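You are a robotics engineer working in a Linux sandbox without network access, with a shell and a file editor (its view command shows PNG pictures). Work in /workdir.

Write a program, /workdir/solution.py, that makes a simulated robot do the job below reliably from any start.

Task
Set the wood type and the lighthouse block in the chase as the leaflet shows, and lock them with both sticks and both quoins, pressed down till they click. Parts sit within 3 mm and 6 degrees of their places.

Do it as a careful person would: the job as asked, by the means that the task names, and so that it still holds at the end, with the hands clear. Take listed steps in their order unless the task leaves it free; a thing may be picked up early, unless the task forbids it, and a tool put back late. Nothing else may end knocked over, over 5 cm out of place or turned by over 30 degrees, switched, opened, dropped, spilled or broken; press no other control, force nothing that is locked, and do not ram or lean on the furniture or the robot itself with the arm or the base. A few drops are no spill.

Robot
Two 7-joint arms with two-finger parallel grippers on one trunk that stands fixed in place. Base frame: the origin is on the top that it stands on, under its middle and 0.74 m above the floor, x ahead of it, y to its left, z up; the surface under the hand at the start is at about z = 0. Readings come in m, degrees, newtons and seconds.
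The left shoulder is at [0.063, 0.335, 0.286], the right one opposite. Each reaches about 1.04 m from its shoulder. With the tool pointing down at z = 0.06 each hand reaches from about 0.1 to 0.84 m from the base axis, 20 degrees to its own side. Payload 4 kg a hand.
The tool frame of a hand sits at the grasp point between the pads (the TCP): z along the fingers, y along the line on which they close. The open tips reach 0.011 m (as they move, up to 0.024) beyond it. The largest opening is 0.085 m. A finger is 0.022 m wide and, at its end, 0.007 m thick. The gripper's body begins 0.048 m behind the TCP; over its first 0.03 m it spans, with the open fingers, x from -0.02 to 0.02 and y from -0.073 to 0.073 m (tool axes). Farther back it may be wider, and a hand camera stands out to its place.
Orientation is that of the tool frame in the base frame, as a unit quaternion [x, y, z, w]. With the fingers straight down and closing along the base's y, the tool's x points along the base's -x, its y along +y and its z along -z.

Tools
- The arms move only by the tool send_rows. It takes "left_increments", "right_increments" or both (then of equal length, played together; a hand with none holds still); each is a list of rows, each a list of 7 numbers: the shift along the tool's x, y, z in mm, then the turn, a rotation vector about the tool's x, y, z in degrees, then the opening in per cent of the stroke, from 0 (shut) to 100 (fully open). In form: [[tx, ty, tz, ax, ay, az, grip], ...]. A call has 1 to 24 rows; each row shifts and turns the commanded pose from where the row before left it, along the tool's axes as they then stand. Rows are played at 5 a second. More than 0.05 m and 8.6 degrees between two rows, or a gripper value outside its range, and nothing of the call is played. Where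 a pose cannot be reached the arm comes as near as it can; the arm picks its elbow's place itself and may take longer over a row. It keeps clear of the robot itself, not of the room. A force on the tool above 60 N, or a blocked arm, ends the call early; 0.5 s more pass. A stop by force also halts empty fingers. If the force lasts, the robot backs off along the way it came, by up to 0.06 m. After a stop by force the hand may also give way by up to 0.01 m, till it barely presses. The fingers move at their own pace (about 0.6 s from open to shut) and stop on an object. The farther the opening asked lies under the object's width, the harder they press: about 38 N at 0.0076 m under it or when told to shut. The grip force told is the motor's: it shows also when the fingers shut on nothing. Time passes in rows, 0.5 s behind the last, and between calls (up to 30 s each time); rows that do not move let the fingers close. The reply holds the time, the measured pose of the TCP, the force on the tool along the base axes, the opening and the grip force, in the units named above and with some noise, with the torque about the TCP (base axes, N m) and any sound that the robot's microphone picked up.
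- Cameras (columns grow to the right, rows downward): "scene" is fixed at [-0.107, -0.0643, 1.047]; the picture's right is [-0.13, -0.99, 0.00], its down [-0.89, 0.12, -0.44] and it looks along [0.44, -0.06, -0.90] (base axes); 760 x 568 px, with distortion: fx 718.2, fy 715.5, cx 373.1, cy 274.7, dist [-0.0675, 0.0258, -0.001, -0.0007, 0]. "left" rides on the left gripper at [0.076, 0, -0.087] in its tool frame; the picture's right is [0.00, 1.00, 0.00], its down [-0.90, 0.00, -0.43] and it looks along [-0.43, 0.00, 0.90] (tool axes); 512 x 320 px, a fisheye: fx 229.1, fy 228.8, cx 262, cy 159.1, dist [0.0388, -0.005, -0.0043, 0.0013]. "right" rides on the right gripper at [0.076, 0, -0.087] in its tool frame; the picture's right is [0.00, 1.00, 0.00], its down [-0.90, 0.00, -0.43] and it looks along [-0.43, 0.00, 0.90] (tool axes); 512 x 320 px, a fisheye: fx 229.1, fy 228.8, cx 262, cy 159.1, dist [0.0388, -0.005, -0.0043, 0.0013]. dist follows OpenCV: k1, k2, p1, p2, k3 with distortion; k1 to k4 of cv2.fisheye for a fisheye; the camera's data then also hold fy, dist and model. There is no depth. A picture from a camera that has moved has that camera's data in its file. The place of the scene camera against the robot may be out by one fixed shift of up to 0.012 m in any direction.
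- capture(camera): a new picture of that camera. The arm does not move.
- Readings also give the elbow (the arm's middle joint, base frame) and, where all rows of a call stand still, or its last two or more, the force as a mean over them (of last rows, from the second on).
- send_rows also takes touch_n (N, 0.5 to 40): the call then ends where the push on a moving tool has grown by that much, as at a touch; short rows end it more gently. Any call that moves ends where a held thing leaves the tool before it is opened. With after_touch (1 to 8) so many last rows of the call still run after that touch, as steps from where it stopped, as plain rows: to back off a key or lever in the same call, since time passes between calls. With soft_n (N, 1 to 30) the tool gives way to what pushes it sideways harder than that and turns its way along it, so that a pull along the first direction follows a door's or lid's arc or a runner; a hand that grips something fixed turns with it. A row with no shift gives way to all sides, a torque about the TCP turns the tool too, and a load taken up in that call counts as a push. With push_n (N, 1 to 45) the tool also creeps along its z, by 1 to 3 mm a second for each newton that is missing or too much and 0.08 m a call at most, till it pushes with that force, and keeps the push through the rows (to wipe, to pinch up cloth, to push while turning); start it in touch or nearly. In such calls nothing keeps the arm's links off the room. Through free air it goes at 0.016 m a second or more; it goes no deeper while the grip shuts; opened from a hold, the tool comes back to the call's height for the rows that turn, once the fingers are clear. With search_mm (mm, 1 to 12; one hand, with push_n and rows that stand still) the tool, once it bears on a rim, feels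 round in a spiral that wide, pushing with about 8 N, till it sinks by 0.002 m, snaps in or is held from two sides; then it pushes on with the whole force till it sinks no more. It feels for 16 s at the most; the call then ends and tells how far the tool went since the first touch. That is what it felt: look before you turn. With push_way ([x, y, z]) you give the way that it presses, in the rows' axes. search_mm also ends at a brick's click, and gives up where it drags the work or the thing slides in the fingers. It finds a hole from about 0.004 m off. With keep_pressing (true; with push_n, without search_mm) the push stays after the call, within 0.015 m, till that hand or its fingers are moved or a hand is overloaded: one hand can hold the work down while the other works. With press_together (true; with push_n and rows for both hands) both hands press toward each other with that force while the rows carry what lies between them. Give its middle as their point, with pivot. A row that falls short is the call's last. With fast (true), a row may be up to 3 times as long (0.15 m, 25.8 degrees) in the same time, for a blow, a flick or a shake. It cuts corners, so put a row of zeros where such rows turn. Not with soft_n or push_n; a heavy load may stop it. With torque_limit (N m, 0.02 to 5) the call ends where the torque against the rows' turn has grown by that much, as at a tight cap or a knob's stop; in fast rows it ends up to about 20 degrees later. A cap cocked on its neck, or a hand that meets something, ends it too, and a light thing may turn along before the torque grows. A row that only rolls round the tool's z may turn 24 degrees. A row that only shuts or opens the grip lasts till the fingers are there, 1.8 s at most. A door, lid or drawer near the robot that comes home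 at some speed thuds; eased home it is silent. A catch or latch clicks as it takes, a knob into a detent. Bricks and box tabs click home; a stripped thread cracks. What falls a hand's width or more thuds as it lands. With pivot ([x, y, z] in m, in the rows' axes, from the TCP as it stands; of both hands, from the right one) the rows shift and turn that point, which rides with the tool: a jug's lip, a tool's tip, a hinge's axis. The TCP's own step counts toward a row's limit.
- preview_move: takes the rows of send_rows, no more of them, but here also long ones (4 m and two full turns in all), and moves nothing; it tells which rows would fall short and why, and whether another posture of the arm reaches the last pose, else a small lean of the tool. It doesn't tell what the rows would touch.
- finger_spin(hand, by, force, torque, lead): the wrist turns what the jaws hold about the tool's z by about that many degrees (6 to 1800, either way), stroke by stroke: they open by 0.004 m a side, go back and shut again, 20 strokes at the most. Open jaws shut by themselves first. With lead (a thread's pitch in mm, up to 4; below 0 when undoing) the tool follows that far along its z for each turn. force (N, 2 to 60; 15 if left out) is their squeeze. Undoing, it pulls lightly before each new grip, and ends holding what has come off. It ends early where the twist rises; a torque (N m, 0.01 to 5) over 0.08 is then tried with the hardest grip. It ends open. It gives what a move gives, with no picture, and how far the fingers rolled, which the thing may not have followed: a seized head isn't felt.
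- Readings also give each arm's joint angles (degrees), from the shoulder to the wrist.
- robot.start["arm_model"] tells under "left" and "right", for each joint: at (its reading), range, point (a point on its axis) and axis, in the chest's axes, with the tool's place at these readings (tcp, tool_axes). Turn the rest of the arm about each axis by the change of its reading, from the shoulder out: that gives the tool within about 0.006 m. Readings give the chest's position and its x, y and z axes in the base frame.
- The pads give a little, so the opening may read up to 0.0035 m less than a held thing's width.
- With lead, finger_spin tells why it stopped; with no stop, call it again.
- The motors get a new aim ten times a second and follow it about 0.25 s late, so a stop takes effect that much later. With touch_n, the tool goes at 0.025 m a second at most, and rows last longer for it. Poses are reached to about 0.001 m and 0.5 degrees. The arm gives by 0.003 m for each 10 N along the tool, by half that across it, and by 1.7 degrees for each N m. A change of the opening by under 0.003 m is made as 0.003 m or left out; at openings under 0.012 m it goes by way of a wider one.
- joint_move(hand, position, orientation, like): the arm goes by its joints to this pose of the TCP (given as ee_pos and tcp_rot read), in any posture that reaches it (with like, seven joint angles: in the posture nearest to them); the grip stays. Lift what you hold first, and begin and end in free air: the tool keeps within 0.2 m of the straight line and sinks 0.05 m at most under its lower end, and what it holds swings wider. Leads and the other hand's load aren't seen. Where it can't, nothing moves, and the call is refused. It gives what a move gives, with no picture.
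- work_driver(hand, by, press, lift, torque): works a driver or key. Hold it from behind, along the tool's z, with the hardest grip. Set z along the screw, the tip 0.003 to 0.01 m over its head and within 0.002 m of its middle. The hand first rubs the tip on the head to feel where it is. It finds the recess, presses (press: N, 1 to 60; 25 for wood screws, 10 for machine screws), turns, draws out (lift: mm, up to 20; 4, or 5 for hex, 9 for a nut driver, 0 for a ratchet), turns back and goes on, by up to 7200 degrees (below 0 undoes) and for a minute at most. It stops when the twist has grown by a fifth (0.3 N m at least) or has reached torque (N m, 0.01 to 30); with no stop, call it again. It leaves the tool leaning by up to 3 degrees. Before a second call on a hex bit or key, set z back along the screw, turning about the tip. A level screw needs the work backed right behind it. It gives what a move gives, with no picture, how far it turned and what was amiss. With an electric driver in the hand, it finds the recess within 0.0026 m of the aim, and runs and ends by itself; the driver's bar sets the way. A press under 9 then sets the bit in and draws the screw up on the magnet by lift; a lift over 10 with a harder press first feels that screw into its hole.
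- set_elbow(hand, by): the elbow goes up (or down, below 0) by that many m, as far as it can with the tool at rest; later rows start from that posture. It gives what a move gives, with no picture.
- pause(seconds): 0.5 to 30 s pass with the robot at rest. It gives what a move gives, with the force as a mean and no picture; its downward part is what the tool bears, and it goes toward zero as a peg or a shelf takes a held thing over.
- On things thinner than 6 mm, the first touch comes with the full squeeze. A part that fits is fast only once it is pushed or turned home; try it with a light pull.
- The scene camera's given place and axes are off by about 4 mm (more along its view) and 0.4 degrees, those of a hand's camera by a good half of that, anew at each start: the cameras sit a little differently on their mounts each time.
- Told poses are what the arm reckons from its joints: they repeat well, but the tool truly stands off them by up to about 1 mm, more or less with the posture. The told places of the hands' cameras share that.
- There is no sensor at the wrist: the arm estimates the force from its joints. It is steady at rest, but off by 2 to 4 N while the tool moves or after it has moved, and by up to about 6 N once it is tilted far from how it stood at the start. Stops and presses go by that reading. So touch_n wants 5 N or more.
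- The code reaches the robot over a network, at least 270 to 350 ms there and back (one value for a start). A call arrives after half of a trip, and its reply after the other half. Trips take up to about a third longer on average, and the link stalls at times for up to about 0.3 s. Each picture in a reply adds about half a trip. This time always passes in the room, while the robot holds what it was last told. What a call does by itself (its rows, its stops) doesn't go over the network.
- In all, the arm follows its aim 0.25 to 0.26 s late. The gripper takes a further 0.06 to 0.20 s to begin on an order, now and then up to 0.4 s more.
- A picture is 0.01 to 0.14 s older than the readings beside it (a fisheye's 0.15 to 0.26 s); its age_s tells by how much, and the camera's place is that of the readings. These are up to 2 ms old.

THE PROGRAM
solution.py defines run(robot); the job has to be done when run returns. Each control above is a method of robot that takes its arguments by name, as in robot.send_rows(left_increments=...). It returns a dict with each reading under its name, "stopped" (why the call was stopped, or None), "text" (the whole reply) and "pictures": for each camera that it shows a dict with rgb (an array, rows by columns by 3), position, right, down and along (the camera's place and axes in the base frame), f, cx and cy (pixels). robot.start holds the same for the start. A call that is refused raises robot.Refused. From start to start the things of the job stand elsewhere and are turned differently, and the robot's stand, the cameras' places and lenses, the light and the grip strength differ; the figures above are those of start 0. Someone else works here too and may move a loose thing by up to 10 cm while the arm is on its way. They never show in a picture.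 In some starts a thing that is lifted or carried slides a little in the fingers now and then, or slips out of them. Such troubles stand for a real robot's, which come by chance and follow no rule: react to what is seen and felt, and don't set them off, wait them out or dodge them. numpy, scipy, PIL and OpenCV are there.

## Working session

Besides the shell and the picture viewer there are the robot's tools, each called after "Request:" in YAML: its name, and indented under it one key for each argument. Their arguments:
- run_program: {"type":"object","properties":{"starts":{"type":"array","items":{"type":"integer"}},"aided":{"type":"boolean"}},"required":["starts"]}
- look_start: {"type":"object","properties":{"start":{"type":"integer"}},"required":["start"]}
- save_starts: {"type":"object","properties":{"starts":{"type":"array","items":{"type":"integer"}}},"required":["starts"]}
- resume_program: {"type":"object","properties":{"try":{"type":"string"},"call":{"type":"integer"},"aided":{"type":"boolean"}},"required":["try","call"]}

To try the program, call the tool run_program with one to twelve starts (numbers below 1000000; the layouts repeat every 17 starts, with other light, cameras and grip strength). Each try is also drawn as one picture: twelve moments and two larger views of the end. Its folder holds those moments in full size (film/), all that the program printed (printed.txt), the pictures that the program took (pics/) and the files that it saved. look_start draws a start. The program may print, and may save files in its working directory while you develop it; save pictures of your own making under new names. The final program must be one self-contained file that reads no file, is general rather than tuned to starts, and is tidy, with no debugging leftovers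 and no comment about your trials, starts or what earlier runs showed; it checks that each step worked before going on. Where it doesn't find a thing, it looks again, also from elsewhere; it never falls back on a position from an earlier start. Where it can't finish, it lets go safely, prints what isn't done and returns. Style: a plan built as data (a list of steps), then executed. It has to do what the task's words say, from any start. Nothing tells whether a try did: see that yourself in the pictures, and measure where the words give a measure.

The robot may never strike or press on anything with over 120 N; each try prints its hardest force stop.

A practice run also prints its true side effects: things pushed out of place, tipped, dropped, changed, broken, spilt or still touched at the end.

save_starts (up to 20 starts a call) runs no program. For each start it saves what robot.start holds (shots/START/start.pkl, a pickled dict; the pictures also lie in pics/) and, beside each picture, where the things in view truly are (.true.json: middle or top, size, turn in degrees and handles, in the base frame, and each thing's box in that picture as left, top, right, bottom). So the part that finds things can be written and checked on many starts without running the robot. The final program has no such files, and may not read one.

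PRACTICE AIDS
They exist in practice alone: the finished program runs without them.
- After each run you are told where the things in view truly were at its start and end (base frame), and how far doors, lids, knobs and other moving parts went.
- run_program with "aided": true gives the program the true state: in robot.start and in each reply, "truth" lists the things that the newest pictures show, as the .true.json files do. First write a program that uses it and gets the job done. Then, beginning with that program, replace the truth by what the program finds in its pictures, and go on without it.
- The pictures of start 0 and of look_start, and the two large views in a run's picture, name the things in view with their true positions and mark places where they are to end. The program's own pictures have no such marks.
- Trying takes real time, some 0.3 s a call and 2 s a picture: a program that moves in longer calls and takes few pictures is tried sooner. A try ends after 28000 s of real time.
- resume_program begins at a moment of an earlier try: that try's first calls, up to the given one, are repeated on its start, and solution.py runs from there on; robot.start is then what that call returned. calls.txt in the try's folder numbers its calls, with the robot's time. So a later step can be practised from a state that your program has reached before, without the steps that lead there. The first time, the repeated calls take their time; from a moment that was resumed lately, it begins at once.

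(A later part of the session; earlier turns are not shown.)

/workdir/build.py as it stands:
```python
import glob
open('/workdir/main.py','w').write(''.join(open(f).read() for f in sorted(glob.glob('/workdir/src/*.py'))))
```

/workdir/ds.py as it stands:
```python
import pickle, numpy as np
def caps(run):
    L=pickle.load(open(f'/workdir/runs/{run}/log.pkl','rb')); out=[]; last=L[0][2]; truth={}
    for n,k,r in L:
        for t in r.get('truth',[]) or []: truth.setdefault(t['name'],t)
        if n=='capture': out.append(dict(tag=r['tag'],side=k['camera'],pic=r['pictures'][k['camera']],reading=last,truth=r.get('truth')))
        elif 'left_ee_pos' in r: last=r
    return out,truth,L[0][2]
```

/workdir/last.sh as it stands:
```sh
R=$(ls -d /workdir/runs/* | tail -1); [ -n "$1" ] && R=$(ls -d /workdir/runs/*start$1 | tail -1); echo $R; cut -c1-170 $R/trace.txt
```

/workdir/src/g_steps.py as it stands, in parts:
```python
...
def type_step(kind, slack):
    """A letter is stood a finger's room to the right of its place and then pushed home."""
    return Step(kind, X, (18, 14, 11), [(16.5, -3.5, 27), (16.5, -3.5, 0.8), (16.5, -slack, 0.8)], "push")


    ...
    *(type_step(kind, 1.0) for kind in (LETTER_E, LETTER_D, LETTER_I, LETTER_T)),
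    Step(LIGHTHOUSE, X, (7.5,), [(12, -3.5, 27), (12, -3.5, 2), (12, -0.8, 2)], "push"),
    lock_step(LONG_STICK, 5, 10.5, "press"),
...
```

```bash
cd /workdir && cat src/h_job.py
```

```text
# ---------------------------------------------------------------------------------------------
# Doing the job
# ---------------------------------------------------------------------------------------------

SURVEY_ROWS = {"left": (400, 290, 180, 70, -40), "right": (-570, -460, -350, -240, -130)}
IN_HAND = (5, 0.7, 5, 1.5, 10, 1.5)
FINGER_HALF_WIDTH = 11.0
ATTEMPTS = 14


class Job:
    def __init__(self, robot):
        self.arms = [Arm(robot, side) for side in ("left", "right")]
        self.room = Room()
        self.planner = Planner(self.room, self.arms)
        self.active = None
        self.surveys = 0

    # Moving about

    def travel(self, arm, goal, rest=0):
        """Take an arm to a pose in free air, after the other one has made room."""
        if self.active not in (None, arm):
            self.active.move(self.planner.route(self.active, self.active.park))
        self.active = arm
        if abs(arm.joints[2]) > 20 and not arm.held and arm.pose[2, 3] > 200:
            arm.unfold(arm.aim)
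        self.attempt(arm, goal, self.planner.route(arm, goal), rest=rest)

    def attempt(self, arm, goal, path, **options):
        """Move along a path, and remember its goal if the arm does not get there."""
        try:
            arm.move(path, **options)
        except Setback:
            self.planner.failures.append((arm, goal))
            raise

    def creep(self, arm, path, force, step=4.0):
        """Move slowly where something may be touched; a touch well short of the end is a setback."""
        for _ in range(2):
            stopped = arm.follow(path, step=step, angle=1.5, touch_n=force)
            if not stopped or gap(arm.pose, path[-1])[0] < 2:
                return
            if len(path) > 1:
                break
        raise Setback(f"the {arm.side} hand met something: {stopped}")

    def look_from(self, arm, tool):
        self.travel(arm, tool, rest=3)
        return arm.look()

    def nearest_arm(self, point):
        return min(self.arms, key=lambda arm: length(point - arm.shoulder) - 150 * (arm is self.active))

    # Finding things

    def first_survey(self):
        """Unfold the arms, look the table over and calibrate both cameras on the chase."""
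        for arm in self.arms:
            arm.move([moved(arm.aim, (-30, 0, 40)), frame(arm.aim[:3, :3], (340, 330 * arm.outward, 360))])
            arm.unfold(arm.park)
        views = []
        for arm in self.arms:
            own = []
            for y in SURVEY_ROWS[arm.side]:
                arm.move(arm.swing(arm.aim, looking_at((300, y, 0), 295, 90 * arm.outward, 14)), rest=2)
                own.append(arm.look())
            arm.camera.balance(own)
            arm.move(arm.swing(arm.aim, arm.park))
            views += own
        self.find_furniture(views)
        for arm in self.arms[::-1]:
            self.calibrate_camera(arm)
        self.find_furniture(views, with_chase=False)
        self.find_loose(views)

    def find_furniture(self, views, with_chase=True):
        room = self.room
        evidence, plan = Evidence(views), Plan(views, TABLE_LOW, TABLE_HIGH, 12.0, 5.0)
        room.easel = [Box.spanning((-240, -152, -200), (240, 155, 2), evidence.find_leaflet(plan).pose)]
        boards = []
        for board in evidence.find_flat(BOARD, plan, 3):
            if board.score > 0.08 and not any(board.overlaps(other) for other in boards):
                boards.append(board)
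        room.boards = [Box.spanning(-BOARD.half - 40 * Z, BOARD.half, board.pose) for board in boards]
        room.clutter.carve(views, room.easel + ROBOT_BODY)
        if with_chase:
            room.chase = evidence.find_flat(CHASE, plan, 2)[0].pose @ shift(z=-WALL / 2)

    def calibrate_camera(self, arm):
        room, views = self.room, []
        for wrist, distance in ((-140, 185), (-70, 230), (0, 185), (70, 230), (140, 185)):
            tool = self.planner.viewpoint(arm, room.chase[:3, 3], distance, views[-1:], wrist=wrist)
            views.append(self.look_from(arm, tool))
        fits = []
        for flip in (0, 180):
            arm.camera.mount = np.eye(4)
            pose = calibrate(arm.camera, CHASE_EDGES, room.chase @ turn(Z, flip), views, CHASE_WALLS)
            walls = [Box(pose @ wall.pose, wall.half) for wall in CHASE_WALLS]
            fits.append((edge_support(CHASE_EDGES, pose, views, walls)[0], pose, arm.camera.mount))
        support, room.chase, arm.camera.mount = max(fits, key=lambda one: one[0])
        if support < 0.4:
            raise Setback("the chase is not where it was")

    def wanted(self):
        return [kind for kind in PARTS if kind not in self.room.seated]

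    def find_loose(self, views):
        found = self.room.evidence(views).find_parts(self.wanted(), TABLE_LOW, TABLE_HIGH)
        self.room.loose = {one.kind: one for one in found}

    def survey(self):
        """Look the table over again, each time from somewhat different places."""
        self.surveys += 1
        x, along = ((300, 0), (250, 40), (350, -40))[self.surveys % 3]
        views = []
        for arm in sorted(self.arms, key=lambda arm: arm is not self.active):
            for y in SURVEY_ROWS[arm.side]:
                views.append(self.look_from(arm, self.planner.viewpoint(arm, np.array([x, y + along, 0]), 280)))
        self.find_furniture(views, with_chase=False)
        self.track_chase(views)
        self.find_loose(views)

    def track_chase(self, views, hiding=()):
        """Measure the chase anew; it may have been shifted."""
        room = self.room

        def measured(guess):
            forme = [Box(guess @ box.pose, box.half) for box in room.forme()]
            pose = fit(CHASE_EDGES, moved(guess, (0, 0, -guess[2, 3])), views, (6, 6, 0.1, 0.02, 0.02, 10),
                       (7, 5, 3, 2, 2), [*hiding, *forme[len(CHASE_WALLS):]], CHASE_WALLS)
            forme = [Box(pose @ box.pose, box.half) for box in room.forme()]
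            support, count = edge_support(CHASE_EDGES, pose, views, [*hiding, *forme])
            return support * count / (count + 10), pose

        support, pose = measured(room.chase)
        self.chase_support = support
        if support < 0.42:
            plan = Plan(views, room.chase[:2, 3] - 260, room.chase[:2, 3] + 260, 12.0, 5.0, hiding)
            guesses = [one.pose @ shift(z=-WALL / 2) for one in Evidence(views, hiding).find_flat(CHASE, plan, 3)]
            support, pose = max(map(measured, guesses), key=lambda one: one[0])
        if support < 0.36:
            raise Setback("the chase cannot be made out")
        room.chase = pose

    def review(self, views, kind, centre):
        """Bring the beliefs about a part and its neighbours up to date from close pictures."""
        room, evidence = self.room, self.room.evidence(views)
        sure, unsure = [], []
        for one in room.loose.values():
            shown = max(view.sees(apply(one.pose, one.kind.corners)).mean() for view in views)
            if one.kind is kind:
                one = evidence.polish(evidence.sight(kind, one.pose))
            elif length(one.centre - centre) < 130 and shown > 0.8:
                if evidence.sight(one.kind, one.pose).score < min(0.6 * one.score, LIKELY):
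                    continue
            plain = not one.kind.figure or not turns_needed(one.kind, one.pose)
            (sure if plain and one.score > (CERTAIN if one.kind is kind else LIKELY) else unsure).append(one)
        near = [one for one in unsure if length(one.centre - centre) < 130 and one.kind is not kind]
        found = evidence.find_parts(self.wanted(), centre[:2] - 130, centre[:2] + 130, sure + near)
        room.loose = {}
        for one in best_first(found + unsure):
            if one.kind not in room.loose and one.score > DOUBTFUL and not any(
                    one.overlaps(other) for other in room.loose.values()):
                room.loose[one.kind] = one

    def inspect(self, kind):
        """Look closely at where a part is believed to be, till its pose is plain."""
        prior, views = self.room.loose[kind], []
        arm = self.nearest_arm(prior.centre)
        while len(views) < 4:
            sideways = bool(kind.figure) and turns_needed(kind, prior.pose) > 0
            facing = prior.pose[:3, 2] if sideways and len(views) % 2 == 0 else None
            tool = self.planner.viewpoint(arm, prior.centre, 150 + 0.9 * kind.half.max(), views, facing)
            views.append(self.look_from(arm, tool))
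            self.review(views, kind, prior.centre)
            one = self.room.loose.get(kind)
            if one is None:
                if len(views) >= 2:
                    return None
                continue
            as_thought = length(one.centre - prior.centre) < 4 and lean_of(one.pose) < 1 and not sideways
            if one.score > CERTAIN and len(views) >= (1 if as_thought else 3 if sideways else 2):
                break
            prior = one
        self.views = views
        return self.room.loose.get(kind)

    def locate(self, kind):
        for _ in range(3):
            if kind not in self.room.loose:
                self.survey()
            sighting = kind in self.room.loose and self.inspect(kind)
            if sighting:
                return sighting
        raise Setback(f"the {kind.name} is nowhere to be seen")

    # Taking and putting down

    def pick(self, arm, sighting, grasp):
        kind = sighting.kind
        arm.opening = grasp.opening
        view = self.look_from(arm, sighting.pose @ grasp.tool @ shift(z=-HOVER))
        evidence = self.room.evidence([view, *self.views])
        sigma = LEVEL if lean_of(sighting.pose) < 1 else FREE
        pose = evidence.sight(kind, sighting.pose, sigma, (4, 3, 2, 2)).pose
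        if evidence.likeness(kind, pose, [view]) < min(0.5 * sighting.score, LIKELY):
            raise Setback(f"the {kind.name} does not lie as it did")
        tool = pose @ grasp.tool
        try:
            self.creep(arm, [tool @ shift(z=-HOVER + 8), tool], 10, step=5)
        except Setback:
            self.planner.failures.append((arm, tool))
            raise
        arm.fingers(0)
        if abs(arm.width - grasp.width + 1) > 4.5:
            self.planner.failures.append((arm, tool))
            arm.fingers(max(grasp.opening, arm.width + 8))
            raise Setback(f"the fingers did not close on the {kind.name}")
        grip = inverse(arm.pose) @ pose
        grip[1, 3] = 0
        arm.held = kind, grip
        self.room.loose.pop(kind)
        arm.move([moved(arm.aim, (0, 0, 10)), moved(arm.aim, (0, 0, 45))], step=15)

    def check_grip(self, arm, view):
        """Measure how the part sits in the fingers, as it may have slid."""
        kind, grip = arm.held
        evidence = Evidence([view])

        def sight(guess):
            return evidence.sight(kind, view.tool @ guess, IN_HAND, (6, 4, 2, 2), axes=view.tool[:3, :3])

        best = sight(grip)
        if best.score < CERTAIN:
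            pad = shift(z=tip_reach(arm.width) - 5)
            best = best_first([best] + [
                sight(shift(x, 0, z) @ pad @ turn(Y, tilt) @ inverse(pad) @ grip)
                for x, z, tilt in itertools.product((-6, 0, 6), (0, 5), (-30, -18, -8, 0, 8, 18, 30))])[0]
        self.grip_score = best.score
        if best.score < DOUBTFUL:
            raise Setback(f"the {kind.name} cannot be made out in the fingers")
        arm.held = kind, inverse(view.tool) @ best.pose
        return Box(best.pose, kind.half + 3)

    def let_go(self, arm, spare):
        kind, grip = arm.held
        self.room.loose[kind] = Sighting(kind, arm.pose @ grip, CERTAIN)
        arm.held = None
        arm.fingers(np.abs(grip[1, :3]) @ kind.size + spare)

    def put_down(self, arm, step):
        """Put the held part on free ground, as nearly face up as the grasp allows."""
        kind, grip = arm.held
        width = kind.size[np.abs(grip[1, :3]).argmax()]
        grasp = Grasp(inverse(grip), width, width + 10)
        places = (self.planner.resting_place(arm, step, grasp, stance, arm.aim[:3, 3])
                  for _, stance in self.planner.stances_for(kind, grasp))
        pose = next((pose for pose in places if pose is not None), None)
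        if pose is None:
            return self.set_aside(arm)
        self.check_grip(arm, self.look_from(arm, moved(pose @ grasp.tool, (0, 0, 45))))
        tool = pose @ inverse(arm.held[1])
        if clearance(tool, finger_points(width), self.room.obstacles(kind))[0] < 0.5 or not arm.reaches([tool]):
            raise Setback(f"the {kind.name} has slid in the fingers")
        try:
            self.creep(arm, [moved(tool, (0, 0, 35)), moved(tool, (0, 0, 3))], 12, step=5)
            self.creep(arm, [moved(tool, (0, 0, -0.6))], 12, step=1.2)
        except Setback:
            self.planner.failures.append((arm, tool))
            raise
        self.let_go(arm, 10)
        arm.move([arm.aim @ shift(z=-HOVER)], step=12)

    def set_aside(self, arm):
        """Lower whatever the hand holds on to free ground, just as it hangs, and let go."""
        kind, _ = arm.held
        spots, _ = self.planner.free_spots(kind)
        tools = [frame(arm.aim[:3, :3], spot + 20 * Z) for spot in sorted(
            spots, key=lambda spot: length(spot - arm.aim[:3, 3]))]
        tool = next((tool for tool in tools if arm.reaches([moved(tool, (0, 0, 70)), tool])), None)
        if tool is not None:
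            self.travel(arm, moved(tool, (0, 0, 70)))
        arm.follow([moved(arm.aim, (0, 0, 15 - arm.aim[2, 3]))], step=3, touch_n=7)
        self.let_go(arm, 12)
        arm.move([arm.aim @ shift(z=-HOVER)], step=12)

    # Working in the chase

    def way_in(self, arm, step):
        """Tool poses that lead the held part in, or None if the grasp does not allow it."""
        kind, held = arm.held
        width = step.across @ kind.size
        forme = [Box(self.room.chase @ box.pose, box.half) for box in self.room.forme()] + self.room.ground()
        for grip in (held @ flip for flip in kind.symmetries):
            if (grip[2, 2] < -0.985 and abs(grip[1, :3] @ step.across) > 0.99
                    and pad_area(kind, inverse(grip), width) >= 40 and self.planner.can_set(arm, step, grip)):
                tools = [self.room.chase @ pose @ inverse(grip) for pose in step.entry()]
                for lift in (0, 0.5, 1.0, 1.5):
                    raised = [moved(tool, (0, 0, lift)) for tool in tools]
                    if clearance(raised, finger_points(width + 1), forme).min() > 0.4:
                        return raised
        return None

    def insert(self, arm, step):
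        hover = moved(self.way_in(arm, step)[0], (0, 0, 22))
        view = self.look_from(arm, hover)
        self.track_chase([view], [self.check_grip(arm, view)])
        tools = self.way_in(arm, step)
        if tools is None or gap(moved(tools[0], (0, 0, 22)), hover)[0] > 15:
            raise Setback(f"the {step.kind.name} or the chase has shifted")
        arm.move([tools[0]], step=12)
        self.creep(arm, [tools[1]], 9)
        for tool in tools[2:]:
            self.creep(arm, [tool], 16, step=1.5)
        self.let_go(arm, 3.5 if step.finish == "push" else 6)
        arm.move([moved(arm.aim, (0, 0, 12)), moved(arm.aim, (0, 0, 45))], step=8)

    def fingertip_paths(self, arm, opening, sides, tips):
        """Tool poses for fingertip places in the chase's frame, in the handier of two turns of the hand."""
        paths = [[self.room.chase @ shift(*tip) @ upright_tool(yaw) @ shift(z=-tip_reach(opening)) for tip in tips]
                 for yaw in (sides, sides + 180)]
        for hand in sorted(self.arms, key=lambda other: other is not arm):
            now = hand.solve(hand.aim)[0][0, 6]
            for path in sorted(paths, key=lambda path: abs(hand.solve(path[0])[0][0, 6] - now)):
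                if hand.reaches(path) and self.planner.hand_is_clear(path):
                    return hand, path
        raise Setback("no hand reaches into the chase there")

    def shove(self, arm, kind, pose, way):
        """Push a part that stands in the chase along -X or Y to its place, with the fingers' edges."""
        opening = 13.0 if way[0] else 0.0
        reach = -(apply(pose, kind.corners) @ way).min() + FINGER_HALF_WIDTH
        start = pose[:3, 3] * (1 - np.abs(way)) - (reach + 4) * way
        end = start + (kind.place[:3, 3] @ way - np.abs(way) @ kind.half - FINGER_HALF_WIDTH + 0.9 - start @ way) * way
        forme = [Box(self.room.chase @ box.pose, box.half) for box in self.room.forme()]
        for height in (FLOOR + 3, WALL + 2):
            tips = [(*start[:2], 48), (*start[:2], height), (*end[:2], height), (*(end - 2.5 * way)[:2], height),
                    (*(end - 2.5 * way)[:2], 48)]
            hand, path = self.fingertip_paths(arm, opening, 0 if way[0] else 90, tips)
            if clearance(path, finger_points(opening), forme).min() > 1:
                break
        else:
            raise Setback(f"there is no room to push the {kind.name}")
        hand.opening = opening
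        self.travel(hand, path[0], rest=2)
        self.creep(hand, [path[1]], 9, step=5)
        hand.follow([path[2]], step=2, touch_n=11)
        hand.move(path[3:], step=15)

    def press(self, arm, step):
        """Press a stick or quoin down with the shut fingertips. Returns whether it went home."""
        kind, home = step.kind, True
        top = FLOOR + kind.size[2]
        for along in (-50, 50) if kind is LONG_STICK else (0,):
            x, y, _ = apply(kind.place, (along, -2.5 if step.finish == "press" else -1, 0))
            hand, path = self.fingertip_paths(
                arm, 0, yaw_of(kind.place), [(x, y, top + 28), (x, y, top - 3)])
            hand.opening = 0
            self.travel(hand, path[0], rest=2)
            hand.follow([path[1]], step=2, touch_n=8)
            hand.send([hand.row(hand.aim, hand.aim)] * 10, push_n=45 if step.finish == "click" else 20)
            height = self.room.in_chase(hand.pose)[2, 3] - tip_reach(0) - top
            print("press", kind.name, round(height, 2), hand.reply["text"][:60])
            home &= height < 2
            hand.aim = hand.pose
            hand.move([path[0]], step=15)
        return home

    def misplacement(self, kind, pose):
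        """How far a part is from its place: the offset along the chase's axes, and the angle."""
        pose = min((self.room.in_chase(pose @ flip) for flip in kind.symmetries),
                   key=lambda pose: gap(pose, kind.place)[1])
        return pose[:3, 3] - kind.place[:3, 3], gap(pose, kind.place)[1]

    def check_place(self, arm, kind):
        """Look into the chase and fit a part at its place."""
        room = self.room
        view = self.look_from(arm, self.planner.viewpoint(arm, apply(room.chase, kind.place[:3, 3]), 165))
        self.track_chase([view], [Box(room.chase @ kind.place, kind.half + 2)])
        return room.evidence([view], kind).sight(kind, room.chase @ kind.place, LEVEL)

    def is_home(self, sighting):
        offset, angle = self.misplacement(sighting.kind, sighting.pose)
        print("  home?", sighting.kind.name, np.round(offset, 1), round(angle, 1), round(sighting.score, 2))
        return sighting.score > LIKELY and (np.abs(offset) < (1.7, 2.3, 2)).all() and angle < 3

    def settle(self, arm, step, pose):
        """Push or press a part that stands in the chase to its place, and check it."""
        kind = step.kind
        if step.finish == "push":
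            pose = self.room.in_chase(pose)
            if pose[1, 3] < kind.place[1, 3] - 3:
                self.shove(arm, kind, pose, Y)
                pose[1, 3] = kind.place[1, 3]
            self.shove(arm, kind, pose, -X)
        elif not self.press(arm, step):
            return
        self.room.loose[kind] = Sighting(kind, self.room.chase @ kind.place, CERTAIN)
        sighting = self.check_place(self.active, kind)
        if self.is_home(sighting):
            self.room.seated[kind] = kind.place
            del self.room.loose[kind]

    def nearly_home(self, step, pose):
        offset, angle = self.misplacement(step.kind, pose)
        if step.finish == "push":
            return -2.5 < offset[0] < 45 and -20 < offset[1] < 2.5 and abs(offset[2]) < 2.5 and angle < 25
        return length(offset[:2]) < 2 and offset[2] < 6 and angle < 3

    # The steps

    def advance(self, step):
        """Do the next thing that brings a part nearer to being set."""
        arm = next((arm for arm in self.arms if arm.held), None)
        if arm is None:
            sighting = self.locate(step.kind)
            if self.nearly_home(step, sighting.pose):
                return self.settle(self.active, step, sighting.pose)
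            arm, grasp = self.planner.direct(step, sighting.pose) or self.planner.staging(step, sighting.pose)
            self.pick(arm, sighting, grasp)
        if self.way_in(arm, step):
            self.insert(arm, step)
            self.settle(arm, step, self.room.loose[step.kind].pose)
        else:
            self.put_down(arm, step)

    def recover(self):
        """After a setback, lift the working hand clear and see whether it still holds its part."""
        arm = self.active
        if arm.held:
            kind, grip = arm.held
            arm.send([arm.row(arm.aim, arm.aim)] * 3)
            if arm.width < kind.size.min() - 6:
                below = arm.pose @ grip
                self.room.loose[kind] = Sighting(kind, moved(below, (0, 0, 15 - below[2, 3])), 0.0)
                arm.held = None
        arm.aim = arm.pose
        arm.follow([moved(arm.aim, (0, 0, np.clip(95 - arm.aim[2, 3], 10, 60)))], step=10)

    def do(self, step):
        for _ in range(ATTEMPTS):
            try:
                self.advance(step)
            except Setback as setback:
                print(f"{step.kind.name}: {setback}")
                self.recover()
            if step.kind in self.room.seated:
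                return True
        return False

    def withdraw(self):
        for arm in self.arms:
            if arm.held:
                self.set_aside(arm)
        self.travel(self.active, self.active.park)


def run(robot):
    job = Job(robot)
    job.first_survey()
    for step in PLAN:
        if not job.do(step):
            break
    job.withdraw()
```

```bash
cd /workdir && cat src/c_w_find.py
```

```text
# ---------------------------------------------------------------------------------------------
# Finding things
# ---------------------------------------------------------------------------------------------

CERTAIN, LIKELY, DOUBTFUL = 0.42, 0.3, 0.15
LEAFLET_SLOPE = 62.0


@dataclass(eq=False)
class Sighting:
    kind: Kind
    pose: np.ndarray
    score: float = 1.0

    @property
    def box(self):
        return Box(self.pose, self.kind.half)

    @property
    def centre(self):
        return self.pose[:3, 3]

    def overlaps(self, other):
        return other.box.distance(apply(self.pose, self.kind.skin[::5] * 0.7)).min() < -2


def best_first(sightings):
    return sorted(sightings, key=lambda one: -one.score)


class Plan:
    """The pictures' colours laid on a level plane over a part of the table, to search them."""

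    def __init__(self, views, low, high, height, pitch, hiding=()):
        self.height, self.pitch = height, pitch
        x, y = np.meshgrid(*(np.arange(a, b, pitch) for a, b in zip(low, high)))
        self.points = points = np.dstack([x, y, np.full(x.shape, height)])
        self.seen = np.full(x.shape, 1e-5, np.float32)
        sums = {name: np.zeros_like(self.seen) for name in views[0].colours}
        for view in views:
            steep = unit(view.pose[:3, 3] - points)[..., 2]
            near = steep > 0.5
            weight = steep[near] ** 10 * view.sees(points[near], hiding)
            pixels = view.project(points[near])
            self.seen[near] += weight
            for name, total in sums.items():
                total[near] += weight * view.sample(view.colours[name], pixels)
        self.colours = {name: total / self.seen for name, total in sums.items()}
        self.toward = unit(views[0].pose[:3, 3] - points.mean(axis=(0, 1))) if len(views) == 1 else Z

    def blurred(self, values, width):
        return cv2.GaussianBlur(values.astype(np.float32), (0, 0), width / self.pitch)

    @cached_property
    def spectra(self):
        return {name: fft.rfft2(values) for name, values in self.colours.items()}

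    def agreement(self, kind, poses):
        """For each of the poses, shifted to each cell, how well the colours agree with the thing."""
        toward = self.toward @ poses[:, :3, :3]
        skin, inked, halo = kind.skin[::3], kind.inked[::3], kind.halo[::2]
        far = 500 * toward[:, None]
        area = np.maximum(toward @ kind.normals[::3].T, 0) * ~kind.body.blocks(far, skin)
        facing = np.einsum("nkj,aj->kan", kind.edges.faces, toward)
        rim = np.where(kind.edges.inked, np.minimum(*facing), np.maximum(*facing)) > 0.12
        marks = [(kind.colour, skin, area * ~inked, 1.0), ("edge", kind.edges.points, rim, 1.0),
                 ("ink", skin, area * inked, 1.0) if kind.figure
                 else (kind.colour, halo, ~kind.body.blocks(far, halo - far), -1.0)]
        total, (rows, columns) = 0, self.seen.shape
        for name, points, weights, sign in marks:
            which, point = np.nonzero(weights)
            placed = np.einsum("nij,nj->ni", poses[which, :3, :3], points[point]) + poses[which, :3, 3]
            flat = placed[:, :2] - (placed[:, 2:] - self.height) * self.toward[:2] / self.toward[2]
            x, y = np.round(flat / self.pitch).astype(int).T
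            stencils = np.zeros((len(poses), rows, columns), np.float32)
            shares = sign * weights[which, point] / (weights.sum(axis=1)[which] + 4)
            np.add.at(stencils, (which, -y % rows, -x % columns), shares.astype(np.float32))
            total = total + fft.rfft2(stencils) * self.spectra[name]
        return fft.irfft2(total, (rows, columns))

    def guesses(self, kind, stance, count=1, base=5.0, near=None):
        """The likeliest poses of a thing that rests in a given stance, each with a rough score."""
        rest = shift(z=base + kind.height(stance) / 2) @ stance
        repeats = any((stance @ flip)[2, :3] @ stance[2, :3] > 0.99 for flip in kind.symmetries[1:])
        step = np.degrees(2.2 * self.pitch / np.linalg.norm(apply(stance, kind.corners)[0, :2]))
        poses = np.array([turn(Z, yaw) @ rest for yaw in np.arange(0, 180 if repeats else 360, min(step, 12))])
        scores = self.agreement(kind, poses)
        best, found = scores.max(axis=0), []
        if near is not None:
            best[np.linalg.norm(self.points - near, axis=2) > kind.half.max() + 5] = -1
        for _ in range(count):
            peak = np.unravel_index(best.argmax(), best.shape)
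            pose = shift(*self.points[peak][:2]) @ poses[scores[:, peak[0], peak[1]].argmax()]
            found.append(Sighting(kind, pose, best[peak]))
            best[np.linalg.norm(self.points - self.points[peak], axis=2) < 8 * kind.grain ** 2] = -1
        return found


@dataclass
class Evidence:
    """Pictures, the boxes that may hide a thing in them, and those that it may rest on."""
    views: list
    hiding: list = field(default_factory=list)
    ground: list = None

    def views_of(self, pose, count=3):
        """The pictures that show most of the space round a pose from near by."""
        points = pose[:3, 3] + corners((-15, -15, 0), (15, 15, 8))
        merits = [view.sees(points).mean() ** 2 / np.linalg.norm(view.pose[:3, 3] - pose[:3, 3]) ** 3
                  for view in self.views]
        return [self.views[k] for k in np.argsort(merits)[::-1][:count] if merits[k] >= 0.04 * max(merits)]

    def likeness(self, kind, pose, views):
        """How well the pictures agree with a thing at this pose, from 0 to 1."""
        skin, halo = apply(pose, kind.skin), apply(pose, kind.halo)
        normals = kind.normals @ pose[:3, :3].T
        body = Box(pose @ kind.body.pose, kind.body.half)
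        shown, asked = np.array([0.0, 4.0 if kind.figure else 8.0]), np.array([1.0, 8.0])
        spilt, round_it = np.zeros(6), np.full(6, 4.0)
        for view in views:
            eye = view.pose[:3, 3]
            area = np.maximum((normals * unit(eye - skin)).sum(axis=1) - 0.15, 0)
            area *= view.sees(skin, [*self.hiding, body]) * (250 / np.linalg.norm(eye - pose[:3, 3])) ** 2
            pixels = view.project(skin)
            for k, (colour, share) in enumerate(((kind.colour, ~kind.inked), ("ink", kind.inked))):
                shown[k] += view.sample(view.colours[colour], pixels[share]) @ area[share]
                asked[k] += area[share].sum()
            if not kind.figure:
                beside = ~Box(pose, kind.half + 2.5 * kind.grain).blocks(eye, 2 * halo - eye)
                beside &= view.sees(halo, self.hiding)
                spilt += (beside * view.sample(view.colours[kind.colour], view.project(halo))) @ kind.halo_sides
                round_it += beside @ kind.halo_sides
        solids = [Box(pose @ solid.pose, solid.half) for solid in kind.solids]
        support, count = edge_support(kind.edges, pose, views, [*self.hiding, *solids])
        self.detail = np.r_[shown / asked, 1 - (spilt / round_it).max(), support]
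        in_view = np.max([view.sees(apply(pose, kind.corners)) for view in views], axis=0).mean()
        return (0.5 + in_view / 2) * support * count / (count + 10) * np.prod((shown / asked) ** (2, 1)) * (1 - (spilt / round_it).max())

    def plausibility(self, kind, pose):
        """Less than 1 for a thing that would float, be sunk in the ground or lean on nothing."""
        if self.ground is None:
            return 1.0
        points = apply(pose, np.r_[kind.corners, kind.edges.points, kind.skin[::4]])
        table, step = points[:, 2].min(), min(box.distance(points).min() for box in self.ground)
        lean = ramp(lean_of(pose), 0.3, 1.5) * (0.04 if max(table, step) < 3.5 else 0.2)
        height = min(table, step)
        return max(np.exp(-(height / 6) ** 2), 0.5 * (height > 0)) * (1 - lean)

    def sight(self, kind, pose, sigma=FREE, reaches=(6, 4, 2, 2), count=3, axes=np.eye(3)):
        """Fit a thing to the pictures, starting from a guess."""
        views = self.views_of(pose, count)
        pose = fit(kind.edges, pose, views, sigma, reaches, self.hiding, kind.solids, axes)
        return Sighting(kind, pose, self.likeness(kind, pose, views) * self.plausibility(kind, pose))

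    def resting(self, kind, pose):
        """Sightings of a thing that lies level near this pose, on the table or on a ground box."""
        ray = self.views_of(pose)[0].pose[:3, 3] - pose[:3, 3]
        bases = {0, *(round(box.top) for box in self.ground if box.distance(pose[:3, 3]) < 35)}
        level = levelled(pose)
        return [self.sight(kind, moved(level, ray / ray[2] * (base + kind.height(level) / 2 - pose[2, 3])), LEVEL)
                for base in bases]

    def polish(self, sighting):
        """Try level, tilted and shifted variants of a sighting, as a part may lean on something."""
        kind = sighting.kind
        for _ in range(4):
            pose = sighting.pose
            ray = unit(self.views_of(pose)[0].pose[:3, 3] - pose[:3, 3])
            trials = [moved(pose, side * 5 * ray) for side in (-1, 0, 1)]
            for axis in np.argsort(np.abs(pose[2, :3]))[:2]:
                angle = min(24, np.degrees(7 / np.delete(kind.half, axis).max()))
                trials += [pose @ turn(np.eye(3)[axis], side * angle) for side in (-1, 1)]
            best = max([sighting, *self.resting(kind, pose), *(self.sight(kind, trial) for trial in trials)],
                       key=lambda one: one.score)
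            settled, sighting = best.score < 1.04 * sighting.score, best
            if settled:
                break
        return sighting

    def spots(self, low, high):
        """Places where something of the parts' colours stands out from the ground, and its colour."""
        plan = Plan(self.views, low, high, 12.0, 3.0, self.hiding)
        edge = plan.colours["edge"].copy()
        for box in self.ground:
            edge[np.abs(Box(box.pose, box.half + 50 * Z).distance(plan.points)) < 6] = 0
        near = {name: plan.blurred(plan.colours[name], 8) for name in ("wood", "brown", "red")}
        interest = plan.blurred(edge * ramp(sum(near.values()), 0.1, 0.4), 10)
        peaks = (interest == cv2.dilate(interest, np.ones((7, 7)))) & (interest > 0.07)
        return [(plan.points[peak] + 5 * Z,
                 [name for name in near if near[name][peak] > (0.25 if name == "wood" else 0.15)])
                for peak in sorted(zip(*np.nonzero(peaks)), key=lambda peak: -interest[peak])]

    def explain(self, spot, kinds, thorough):
        """Sightings of these kinds at a spot, best first: as they mostly lie, or in any stance."""
        guesses = []
        for view in self.views_of(shift(*spot), 2 if thorough else 1):
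            plans = {}
            for kind in kinds:
                span = 48 if kind.half.max() < 30 else 96 if kind.half.max() < 50 else 180
                if span not in plans:
                    plans[span] = Plan([view], spot[:2] - span, spot[:2] + span, 20.0, 2 + span // 120, self.hiding)
                leaning = [turn(axis, 28 * side) for axis in (X, Y) for side in (-1, 1)] * (kind in LETTERS)
                for stance in kind.stances + leaning if thorough else kind.stances[:1 if kind.figure else 2]:
                    guesses += plans[span].guesses(kind, stance, near=spot)
        guesses = best_first(guesses)
        chosen = [one for colour in ("wood", "brown", "red")
                  for one in [one for one in guesses if one.kind.colour == colour][:14 if thorough else 8]]
        tries = best_first(
            best_first(self.resting(one.kind, one.pose) + [self.sight(one.kind, one.pose)])[0] for one in chosen)
        return best_first(self.polish(one) for one in tries[:4 if thorough else 2]
                          if one.score > max(0.04, 0.6 * tries[0].score))

    def find_parts(self, kinds, low, high, found=()):
        """Search a part of the table for those of the kinds that are not among the found ones."""
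        spots, found, pending = self.spots(low, high), list(found), []

        def accept(sightings, least):
            for one in best_first(sightings):
                if one.score > least and not any(one.kind is other.kind or one.overlaps(other) for other in found):
                    found.append(one)

        for thorough in (False, True):
            for spot, colours in spots:
                missing = [kind for kind in kinds
                           if kind.colour in colours and all(one.kind is not kind for one in found)]
                if missing and all(one.box.distance(spot) > 10 for one in found):
                    sightings = self.explain(spot, missing, thorough)
                    pending += sightings
                    accept(sightings, CERTAIN)
            accept(pending, DOUBTFUL if thorough else LIKELY)
        return found

    def find_flat(self, kind, plan, count):
        """The best sightings of a large thing that lies flat on the table."""
        tries = [self.sight(kind, guess.pose @ flip, LEVEL, (7, 6, 5, 4, 3))
                 for guess in plan.guesses(kind, np.eye(4), count, base=0)
                 for flip in (np.eye(4), turn(Z, 180))]
        return best_first(tries)

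    def find_leaflet(self, plan):
        """The leaflet on its easel, found by the paper's foot and fitted to its outline."""
        foot = Kind("foot of the leaflet", (420, 30, 2), "ink")
        foot.halo = foot.halo[foot.halo[:, 1] > -14]
        sheet = Kind("leaflet", (420, 300, 1), "ink")
        outline = ring_lines(rectangle(-210, -150, 210, 150), 0)
        sheet.edges = line_edges([(a, b, Z, Z) for a, b, _, _ in outline], 8)
        rising = shift(0, -12, -1) @ turn(X, LEAFLET_SLOPE) @ shift(y=150)
        tries = [self.sight(sheet, guess.pose @ turn(Z, 180) @ rising, (5, 15, 0.1, 0.1, 0.1, 10), (9, 6, 4, 3), 4)
                 for guess in plan.guesses(foot, np.eye(4), 12, base=0)]
        return max(tries, key=lambda one: one.score)
```

```bash
cd /workdir && cat src/c_view.py; cat rec.py dv.py; bash last.sh
```

```text
# ---------------------------------------------------------------------------------------------
# Pictures and model fitting
# ---------------------------------------------------------------------------------------------

TABLE_COLOUR = np.array([0.85, 1.0, 0.85])


def ramp(values, zero, one):
    return np.clip((values - zero) / (one - zero), 0, 1)


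class View:
    """A picture of a hand camera, with the camera's pose and the part hidden by the gripper."""

    def __init__(self, picture, camera):
        self.camera = camera
        self.told = told_pose(picture)
        self.focal = np.array([picture["f"], picture["fy"]])
        self.centre = np.array([picture["cx"], picture["cy"]])
        self.bend = np.array(picture["dist"])
        self.rgb = cv2.GaussianBlur(picture["rgb"].astype(np.float32), (0, 0), 0.6)
        self.free = np.ones(self.rgb.shape[:2], np.uint8)

    @property
    def pose(self):
        return self.told @ self.camera.mount

    @property
    def tool(self):
        return self.told @ inverse(self.camera.rig)

    def project(self, points):
        pose = self.pose
        local = (points - pose[:3, 3]) @ pose[:3, :3]
        off_axis = np.hypot(local[..., 0], local[..., 1]) + 1e-9
        angle = np.minimum(np.arctan2(off_axis, local[..., 2]), 1.6)
        square, k = angle ** 2, self.bend
        radius = angle * (1 + square * (k[0] + square * (k[1] + square * (k[2] + square * k[3]))))
        return local[..., :2] * (radius / off_axis)[..., None] * self.focal + self.centre

    @cached_property
    def colours(self):
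        """For each pixel, how well it fits each colour class, and how sharp an edge lies on it."""
        red, green, blue = np.moveaxis(self.rgb * self.camera.gain, 2, 0)
        total = red + green + blue + 15
        warm, verdant = (red - blue) / total, (green - (red + blue) / 2) / total
        hue = verdant / np.maximum(warm, 0.03)
        yellow = ramp(verdant, 0.05, 0.07) * ramp(warm, 0.16, 0.2)
        slope = np.hypot(*(cv2.Sobel(self.rgb, -1, k, 1 - k) for k in (0, 1))) / 8
        maps = {
            "wood": ramp(warm, 0.035, 0.07) * ramp(hue, -0.02, 0.05) * (1 - yellow),
            "brown": ramp(warm, 0.06, 0.1) * ramp(hue, 0.04, -0.02) * ramp(hue, -0.27, -0.18),
            "red": ramp(warm, 0.04, 0.08) * ramp(hue, -0.18, -0.27),
            "ink": ramp(warm, 0.07, 0.025) * ramp(verdant, 0.025, 0.01),
            "clutter": np.maximum(yellow, ramp(warm, -0.06, -0.1)),
            "edge": np.minimum(1, np.linalg.norm(slope, axis=2) / total * 14)}
        return {name: values.astype(np.float32) for name, values in maps.items()}

    def hide_gripper(self, opening):
        rows, columns = np.indices(self.free.shape)
        self.free[:] = np.hypot(columns - self.centre[0], rows - self.centre[1]) < 258
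        half, tip = opening / 2, tip_reach(opening)
        solids = [corners((-38, -40, -90), (38, 40, -72)), corners((-18, -24, -75), (18, 24, -50))]
        for side in (-1, 1):
            knuckle = np.r_[corners((-17, half - 1, tip - 55), (17, half + 33, tip - 39)),
                            corners((-21, 4, -85), (21, 70, -72))]
            solids += [solid * (1, side, 1) for solid in (
                corners((-11, half, tip - 40), (11, half + 7, tip)),
                corners((-8, half, tip - 42), (8, half + 13, tip - 6)), knuckle)]
        covered = np.zeros_like(self.free)
        for solid in solids:
            outline = self.project(apply(self.tool, solid)).round().astype(np.int32)
            cv2.fillConvexPoly(covered, cv2.convexHull(outline), 1)
        self.free[cv2.dilate(covered, np.ones((5, 5), np.uint8)) > 0] = 0
        self.free[[0, -1]] = self.free[:, [0, -1]] = 0

    def sample(self, image, pixels):
        count = pixels.size // 2
        table = np.zeros((count // 128 + 1, 128, 2), np.float32)
        table.reshape(-1, 2)[:count] = pixels.reshape(-1, 2)
        values = cv2.remap(image, table, None, cv2.INTER_LINEAR).reshape(-1, *image.shape[2:])
        return values[:count].reshape(pixels.shape[:-1] + image.shape[2:])

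    def sees(self, points, boxes=()):
        """Which points are in the picture and neither behind the gripper nor behind a box."""
        seen = self.sample(self.free, self.project(points)) > 0
        for box in boxes:
            seen &= ~box.blocks(self.pose[:3, 3], points)
        return seen


def told_pose(picture):
    left, _, right = np.linalg.svd(np.array([picture[key] for key in ("right", "down", "along")]).T)
    return frame(left @ right, np.array(picture["position"]) * 1000)


class Camera:
    """How a hand camera sits on its tool: as told (rig) and the correction found for it (mount)."""

    def __init__(self, tool, picture):
        self.rig = inverse(tool) @ told_pose(picture)
        self.mount = np.eye(4)
        self.gain = np.ones(3)
        self.readings = 1

    def balance(self, views):
        """Take the colour cast out, going by the green table."""
        pixels = np.concatenate([view.rgb[view.free > 0][::7] for view in views]) + 1
        red, _, blue = (pixels / pixels[:, 1:2]).T
        table = (red + blue < 1.82) & (np.abs(red - blue) < 0.28) & (pixels[:, 1] > 50)
        self.gain = TABLE_COLOUR / (np.median(red[table]), 1, np.median(blue[table]))

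    def refine_rig(self, tool, picture):
        self.readings += 1
        self.rig = between(self.rig, inverse(tool) @ told_pose(picture), 1 / self.readings)


@dataclass
class Matches:
    """Model points, how a shift of each moves it across its edge in the picture, and the misfit."""
    points: np.ndarray
    slopes: np.ndarray
    misfit: np.ndarray
    weight: np.ndarray
    index: np.ndarray


def match(edges, pose, view, reach, boxes=()):
    """Search across each visible model edge for the colour step that belongs to it."""
    points = apply(pose, edges.points)
    sight = unit(view.pose[:3, 3] - points)
    facing = np.einsum("nkj,nj->nk", edges.faces @ pose[:3, :3].T, sight)
    index = np.nonzero(np.where(edges.inked, facing.min(axis=1), facing.max(axis=1)) > 0.12)[0]
    index = index[view.sees(points[index], boxes)]
    points, facing, inked = points[index], facing[index], edges.inked[index]
    pixels = view.project(points)
    steps = view.project(points[:, None] + 0.1 * np.eye(3)) * 10 - pixels[:, None] * 10
    tangent = np.einsum("nj,njk->nk", edges.along[index] @ pose[:3, :3].T, steps)
    scale, tangent = length(tangent), unit(tangent)
    normal = tangent[:, ::-1] * (-1, 1)
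    offsets = np.arange(-reach - 1.5, reach + 1.6, 0.5)
    grid = (pixels[:, None, None] + offsets[:, None, None] * normal[:, None, None]
            + np.array([-0.8, 0.8])[:, None] * tangent[:, None, None])
    samples = view.sample(view.rgb, grid)
    profile = (samples[:, :, 0] + samples[:, :, 1]) / 2
    open_view = view.sample(view.free, grid[:, :, 0]) > 0
    rise, grey = profile[:, 3:] - profile[:, :-3], profile @ np.full(3, 1 / 3, np.float32)
    variance = length(rise) ** 2 / 3 - (grey[:, 3:] - grey[:, :-3]) ** 2
    strength = np.sqrt(np.abs(length(rise) ** 2 / 3 + 4 * variance)) / (grey.mean(axis=1)[:, None] + 25)
    warmth = (profile[..., 0] - profile[..., 2]) / (3 * grey + 30)
    warming = warmth[:, 3:] - warmth[:, :-3]
    strength *= np.where(inked[:, None], np.clip(warming / 0.03, 0, 1), 1)
    strength *= open_view[:, 3:] & open_view[:, :-3]
    places = (offsets[3:] + offsets[:-3]) / 2
    before, middle, after = strength[:, :-2], strength[:, 1:-1], strength[:, 2:]
    peaks = (middle >= before) & (middle > after)
    merit = peaks * middle / (middle + 0.1) * np.exp(-0.5 * (places[1:-1] / (0.8 * reach)) ** 2)
    best = np.arange(len(index)), merit.argmax(axis=1)
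    curve = np.minimum(before[best] - 2 * middle[best] + after[best], -1e-6)
    misfit = places[1:-1][best[1]] + np.clip(0.25 * (before[best] - after[best]) / curve, -0.3, 0.3)
    weight = peaks[best] * middle[best] ** 2 / (middle[best] ** 2 + 0.06 ** 2)
    grazing = (facing.min(axis=1) > 0) & (facing.min(axis=1) < 0.15) & ~inked
    weight *= np.where(grazing, 0.3, 1) * np.clip(scale / 1.2, 0.1, 1)
    return Matches(points, np.einsum("njk,nk->nj", steps, normal), misfit, weight, index)


def twist_rows(found, about):
    """How the misfits change with a shift and a turn (in degrees) in the axes of a frame."""
    slopes = found.slopes @ about[:3, :3]
    arms = (found.points - about[:3, 3]) @ about[:3, :3]
    return np.c_[slopes, np.radians(np.cross(arms, slopes))]


def twisted(twist):
    return frame(rotation_of(np.radians(twist[3:])), twist[:3])


def robust_solve(rows, misfit, weight, sigma, drift, scale):
    """Least squares that discounts outliers and holds the total change (drift) near zero."""
    change = np.zeros(rows.shape[1])
    stiffness = 1 / np.square(sigma)
    for _ in range(3):
        trust = weight / (1 + ((misfit - rows @ change) / scale) ** 2) ** 2 / scale ** 2
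        change = np.linalg.solve(rows.T @ (rows * trust[:, None]) + np.diag(stiffness),
                                 rows.T @ (trust * misfit) - stiffness * drift)
    return change


FREE = (6, 6, 3, 6, 6, 10)
LEVEL = (6, 6, 0.02, 0.02, 0.02, 10)


def fit(edges, pose, views, sigma=FREE, reaches=(5, 4, 3, 2, 2), boxes=(), solids=(), axes=np.eye(3)):
    """Move a model till its edges lie on those in the pictures; sigma says how far it may go."""
    drift = np.zeros(6)
    for reach in reaches:
        about = frame(axes, pose[:3, 3])
        hiding = [*boxes, *(Box(pose @ solid.pose, solid.half) for solid in solids)]
        found = [match(edges, pose, view, reach, hiding) for view in views]
        change = robust_solve(np.concatenate([twist_rows(one, about) for one in found]),
                              np.concatenate([one.misfit for one in found]),
                              np.concatenate([one.weight for one in found]),
                              sigma, drift, 0.6 * reach)
        drift += change
        pose = about @ twisted(change) @ inverse(about) @ pose
    return pose


def edge_support(edges, pose, views, boxes=()):
    """The share of the visible model edges that the pictures show, and how many were visible."""
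    found = [match(edges, pose, view, 2, boxes) for view in views]
    support = np.concatenate([np.minimum(1, one.weight * 1.5) / (1 + (one.misfit / 0.9) ** 4)
                              for one in found])
    return support.sum() / (len(support) + 1), len(support)


def calibrate(camera, edges, pose, views, solids):
    """Find the camera's true seat together with the level pose of a model seen from all sides."""
    sigma = np.array([8, 8, 1.0, 0.05, 0.05, 10, 3, 3, 3, 0.5, 0.5, 0.5])
    drift = np.zeros(12)
    for reach in (7, 6, 5, 4, 3, 2, 2, 2):
        about = frame(None, pose[:3, 3])
        hiding = [Box(pose @ solid.pose, solid.half) for solid in solids]
        found = [match(edges, pose, view, reach, hiding) for view in views]
        rows = [np.c_[twist_rows(one, about), -twist_rows(one, view.pose)]
                for one, view in zip(found, views)]
        change = robust_solve(np.concatenate(rows), np.concatenate([one.misfit for one in found]),
                              np.concatenate([one.weight for one in found]) / 20,
                              sigma, drift, 0.6 * reach)
        drift += change
        pose = about @ twisted(change[:6]) @ inverse(about) @ pose
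        camera.mount = camera.mount @ twisted(change[6:])
    return pose
import pickle, time, numpy as np
class Rec:
    """records every call of the robot"""
    def __init__(s,robot): s._r=robot; s.start=robot.start; s.Refused=robot.Refused; s.log=[('start',{},dict(robot.start))]; s.tag=None
    def __getattr__(s,n):
        f=getattr(s._r,n)
        def g(**k):
            r=f(**k); d=dict(r); d['tag']=s.tag; s.log.append((n,k,d)); return r
        return g
    def save(s,n='log.pkl'): pickle.dump(s.log,open(n,'wb'))
from main import *
from ds import caps
import glob
np.set_printoptions(precision=2,suppress=True,linewidth=170)
RUNS=[r[14:] for r in sorted(glob.glob('/workdir/runs/00[56]*'))]
def rpose(r,h): return frame(Rotation.from_quat(r[h+'_tcp_rot']).as_matrix(),np.array(r[h+'_ee_pos'])*1000)
def loadrun(run):
    c,t,s=caps(run); cams={h:Camera(rpose(s,h),s['pictures'][h]) for h in('left','right')}; V=[]
    for x in c:
        if x['side']=='scene': continue
        v=View(x['pic'],cams[x['side']]); v.hide_gripper(x['reading'][x['side']+'_grip_width']*1000); v.tag=x['tag']; v.side=x['side']; v.raw=x['pic']['rgb']; v.truth={q['name']:q for q in x['truth'] or []}; V.append(v)
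    return V,t,cams
def tpose(t): return shift(*np.array(t['centre'])*1000)@turn(Z,t['yaw'])
def draw(v,items,sc=3,crop=None,mask=False):
    im=cv2.resize(v.raw[...,::-1],None,fx=sc,fy=sc,interpolation=cv2.INTER_CUBIC).copy()
    if mask:
        m=cv2.resize(v.free,None,fx=sc,fy=sc,interpolation=0); im[m==0]=im[m==0]//2+np.array([0,0,70],np.uint8)
    for e,T,bx in items:
        f=match(e,T,v,2,bx)
        for p,w,m in zip(v.project(f.points),f.weight,f.misfit):
            cv2.circle(im,tuple(((p+.5)*sc*16-8).round().astype(int)),14,(0,255,0) if w>.4 and abs(m)<.9 else (255,0,255),-1,cv2.LINE_AA,4)
    if crop is not None:
        c,r=crop; c=(v.project(np.array(c))*sc).astype(int); r=int(r*sc); im=cv2.copyMakeBorder(im,r*3,r*3,r*3,r*3,0); c=np.clip(c,-2*r,np.array(im.shape[1::-1])-4*r)+3*r; im=im[c[1]-r:c[1]+r,c[0]-r:c[0]+r]
    return im
import pickle,os
_C={}
def calrun(run):
    V,t,cams=loadrun(run); f='/workdir/v/cal_%s.pkl'%run
    if os.path.exists(f): m=pickle.load(open(f,'rb'))
    else:
        m={}
        for h in cams:
            vs=[v for v in V if v.side==h and v.tag=='chase']
            if vs: m['chase']=calibrate(cams[h],CHASE_EDGES,moved(tpose(t['iron chase']),(0,0,-10)),vs,CHASE_WALLS); m[h]=cams[h].mount
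        pickle.dump(m,open(f,'wb'))
    for h in cams:
        if h in m: cams[h].mount=m[h]
        cams[h].balance([v for v in V if v.side==h and v.tag=='survey'])
    return V,t,cams,m['chase']
def rect(v,T,hx,hy,res=10,im=None):
    xs=np.arange(-hx*res,hx*res)/res+.5/res; ys=-(np.arange(-hy*res,hy*res)/res+.5/res)
    P=np.stack([*np.meshgrid(xs,ys),np.zeros((len(ys),len(xs)))],-1); px=v.project(apply(T,P)).astype(np.float32)
    return cv2.remap(v.raw if im is None else im,px,None,cv2.INTER_CUBIC)
TN={k:(k.name.lower()+' block' if k in LETTERS else k.name) for k in PARTS}
def tp(k,q):
    T=tpose(q)
    return T@turn(Z,90) if k is SHORT_QUOIN else T
def cmap(v):
    c=v.colours; im=sum(c[n][...,None]*np.array(k) for n,k in dict(wood=(0,170,220),brown=(0,60,120),red=(0,0,255),ink=(255,160,160),clutter=(0,0,0)).items())
    im=im*(1-c['clutter'][...,None])+c['clutter'][...,None]*np.array((200,0,0)); return (np.clip(im,0,255)*(.3+.7*v.free[...,None])).astype(np.uint8)
/workdir/runs/007_start1
26-38 calibrate_camera 
38-51 calibrate_camera 
51-51 find_loose L0.45 T0.50 lb0.43 E0.52 ls0.55 D0.54 sq0.57 ss0.56 lq0.60 O0.62 I0.42 W0.34 t=106
51-55 inspect W 0.60 [191. 127.  19.] lean 17 turns 0
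```

```bash
cd /workdir && sed -i 's/\[(16.5, -3.5, 27), (16.5, -3.5, 0.8), (16.5, -slack, 0.8)\]/[(16.5, -3.5, 27, 0), (16.5, -3.5, 0.8, 0), (16.5, -slack, 0.8, 0)]/; s/\[(12, -3.5, 27), (12, -3.5, 2), (12, -0.8, 2)\]/[(12, -3.5, 27, 0), (12, -3.5, 2, 0), (12, -0.8, 2, 0)]/' src/g_steps.py && python build.py && cat solution.py && ls runs/007_start1 runs/007_start1/* | head -50; cat runs/007_start1/calls.txt | tail -8
```

```text
import sys; sys.path.insert(0,'/workdir')
import devrun, main
def run(robot):
    main.ATTEMPTS=4
    devrun.run(robot)
runs/007_start1/calls.txt
runs/007_start1/film.png
runs/007_start1/log.pkl
runs/007_start1/printed.txt
runs/007_start1/solution.py
runs/007_start1/trace.txt

runs/007_start1:
calls.txt
film
film.png
log.pkl
pics
printed.txt
solution.py
trace.txt

runs/007_start1/film:
00_0s.png
01_15s.png
02_22s.png
03_37s.png
04_44s.png
05_62s.png
06_69s.png
07_84s.png
08_89s.png
09_103s.png
10_109s.png
11_136s.png

runs/007_start1/pics:
000_left.json
000_left.png
000_right.json
000_right.png
000_scene.json
000_scene.png
008_left.json
008_left.png
010_left.json
010_left.png
013_left.json
013_left.png
015_left.json
015_left.png
017_left.json
017_left.png
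021_right.json
021_right.png
48 109.7 s send_rows
49 110.0 s capture
50 113.6 s send_rows
51 113.9 s capture
52 130.4 s send_rows
53 130.7 s capture
54 135.6 s send_rows
55 135.9 s capture
```

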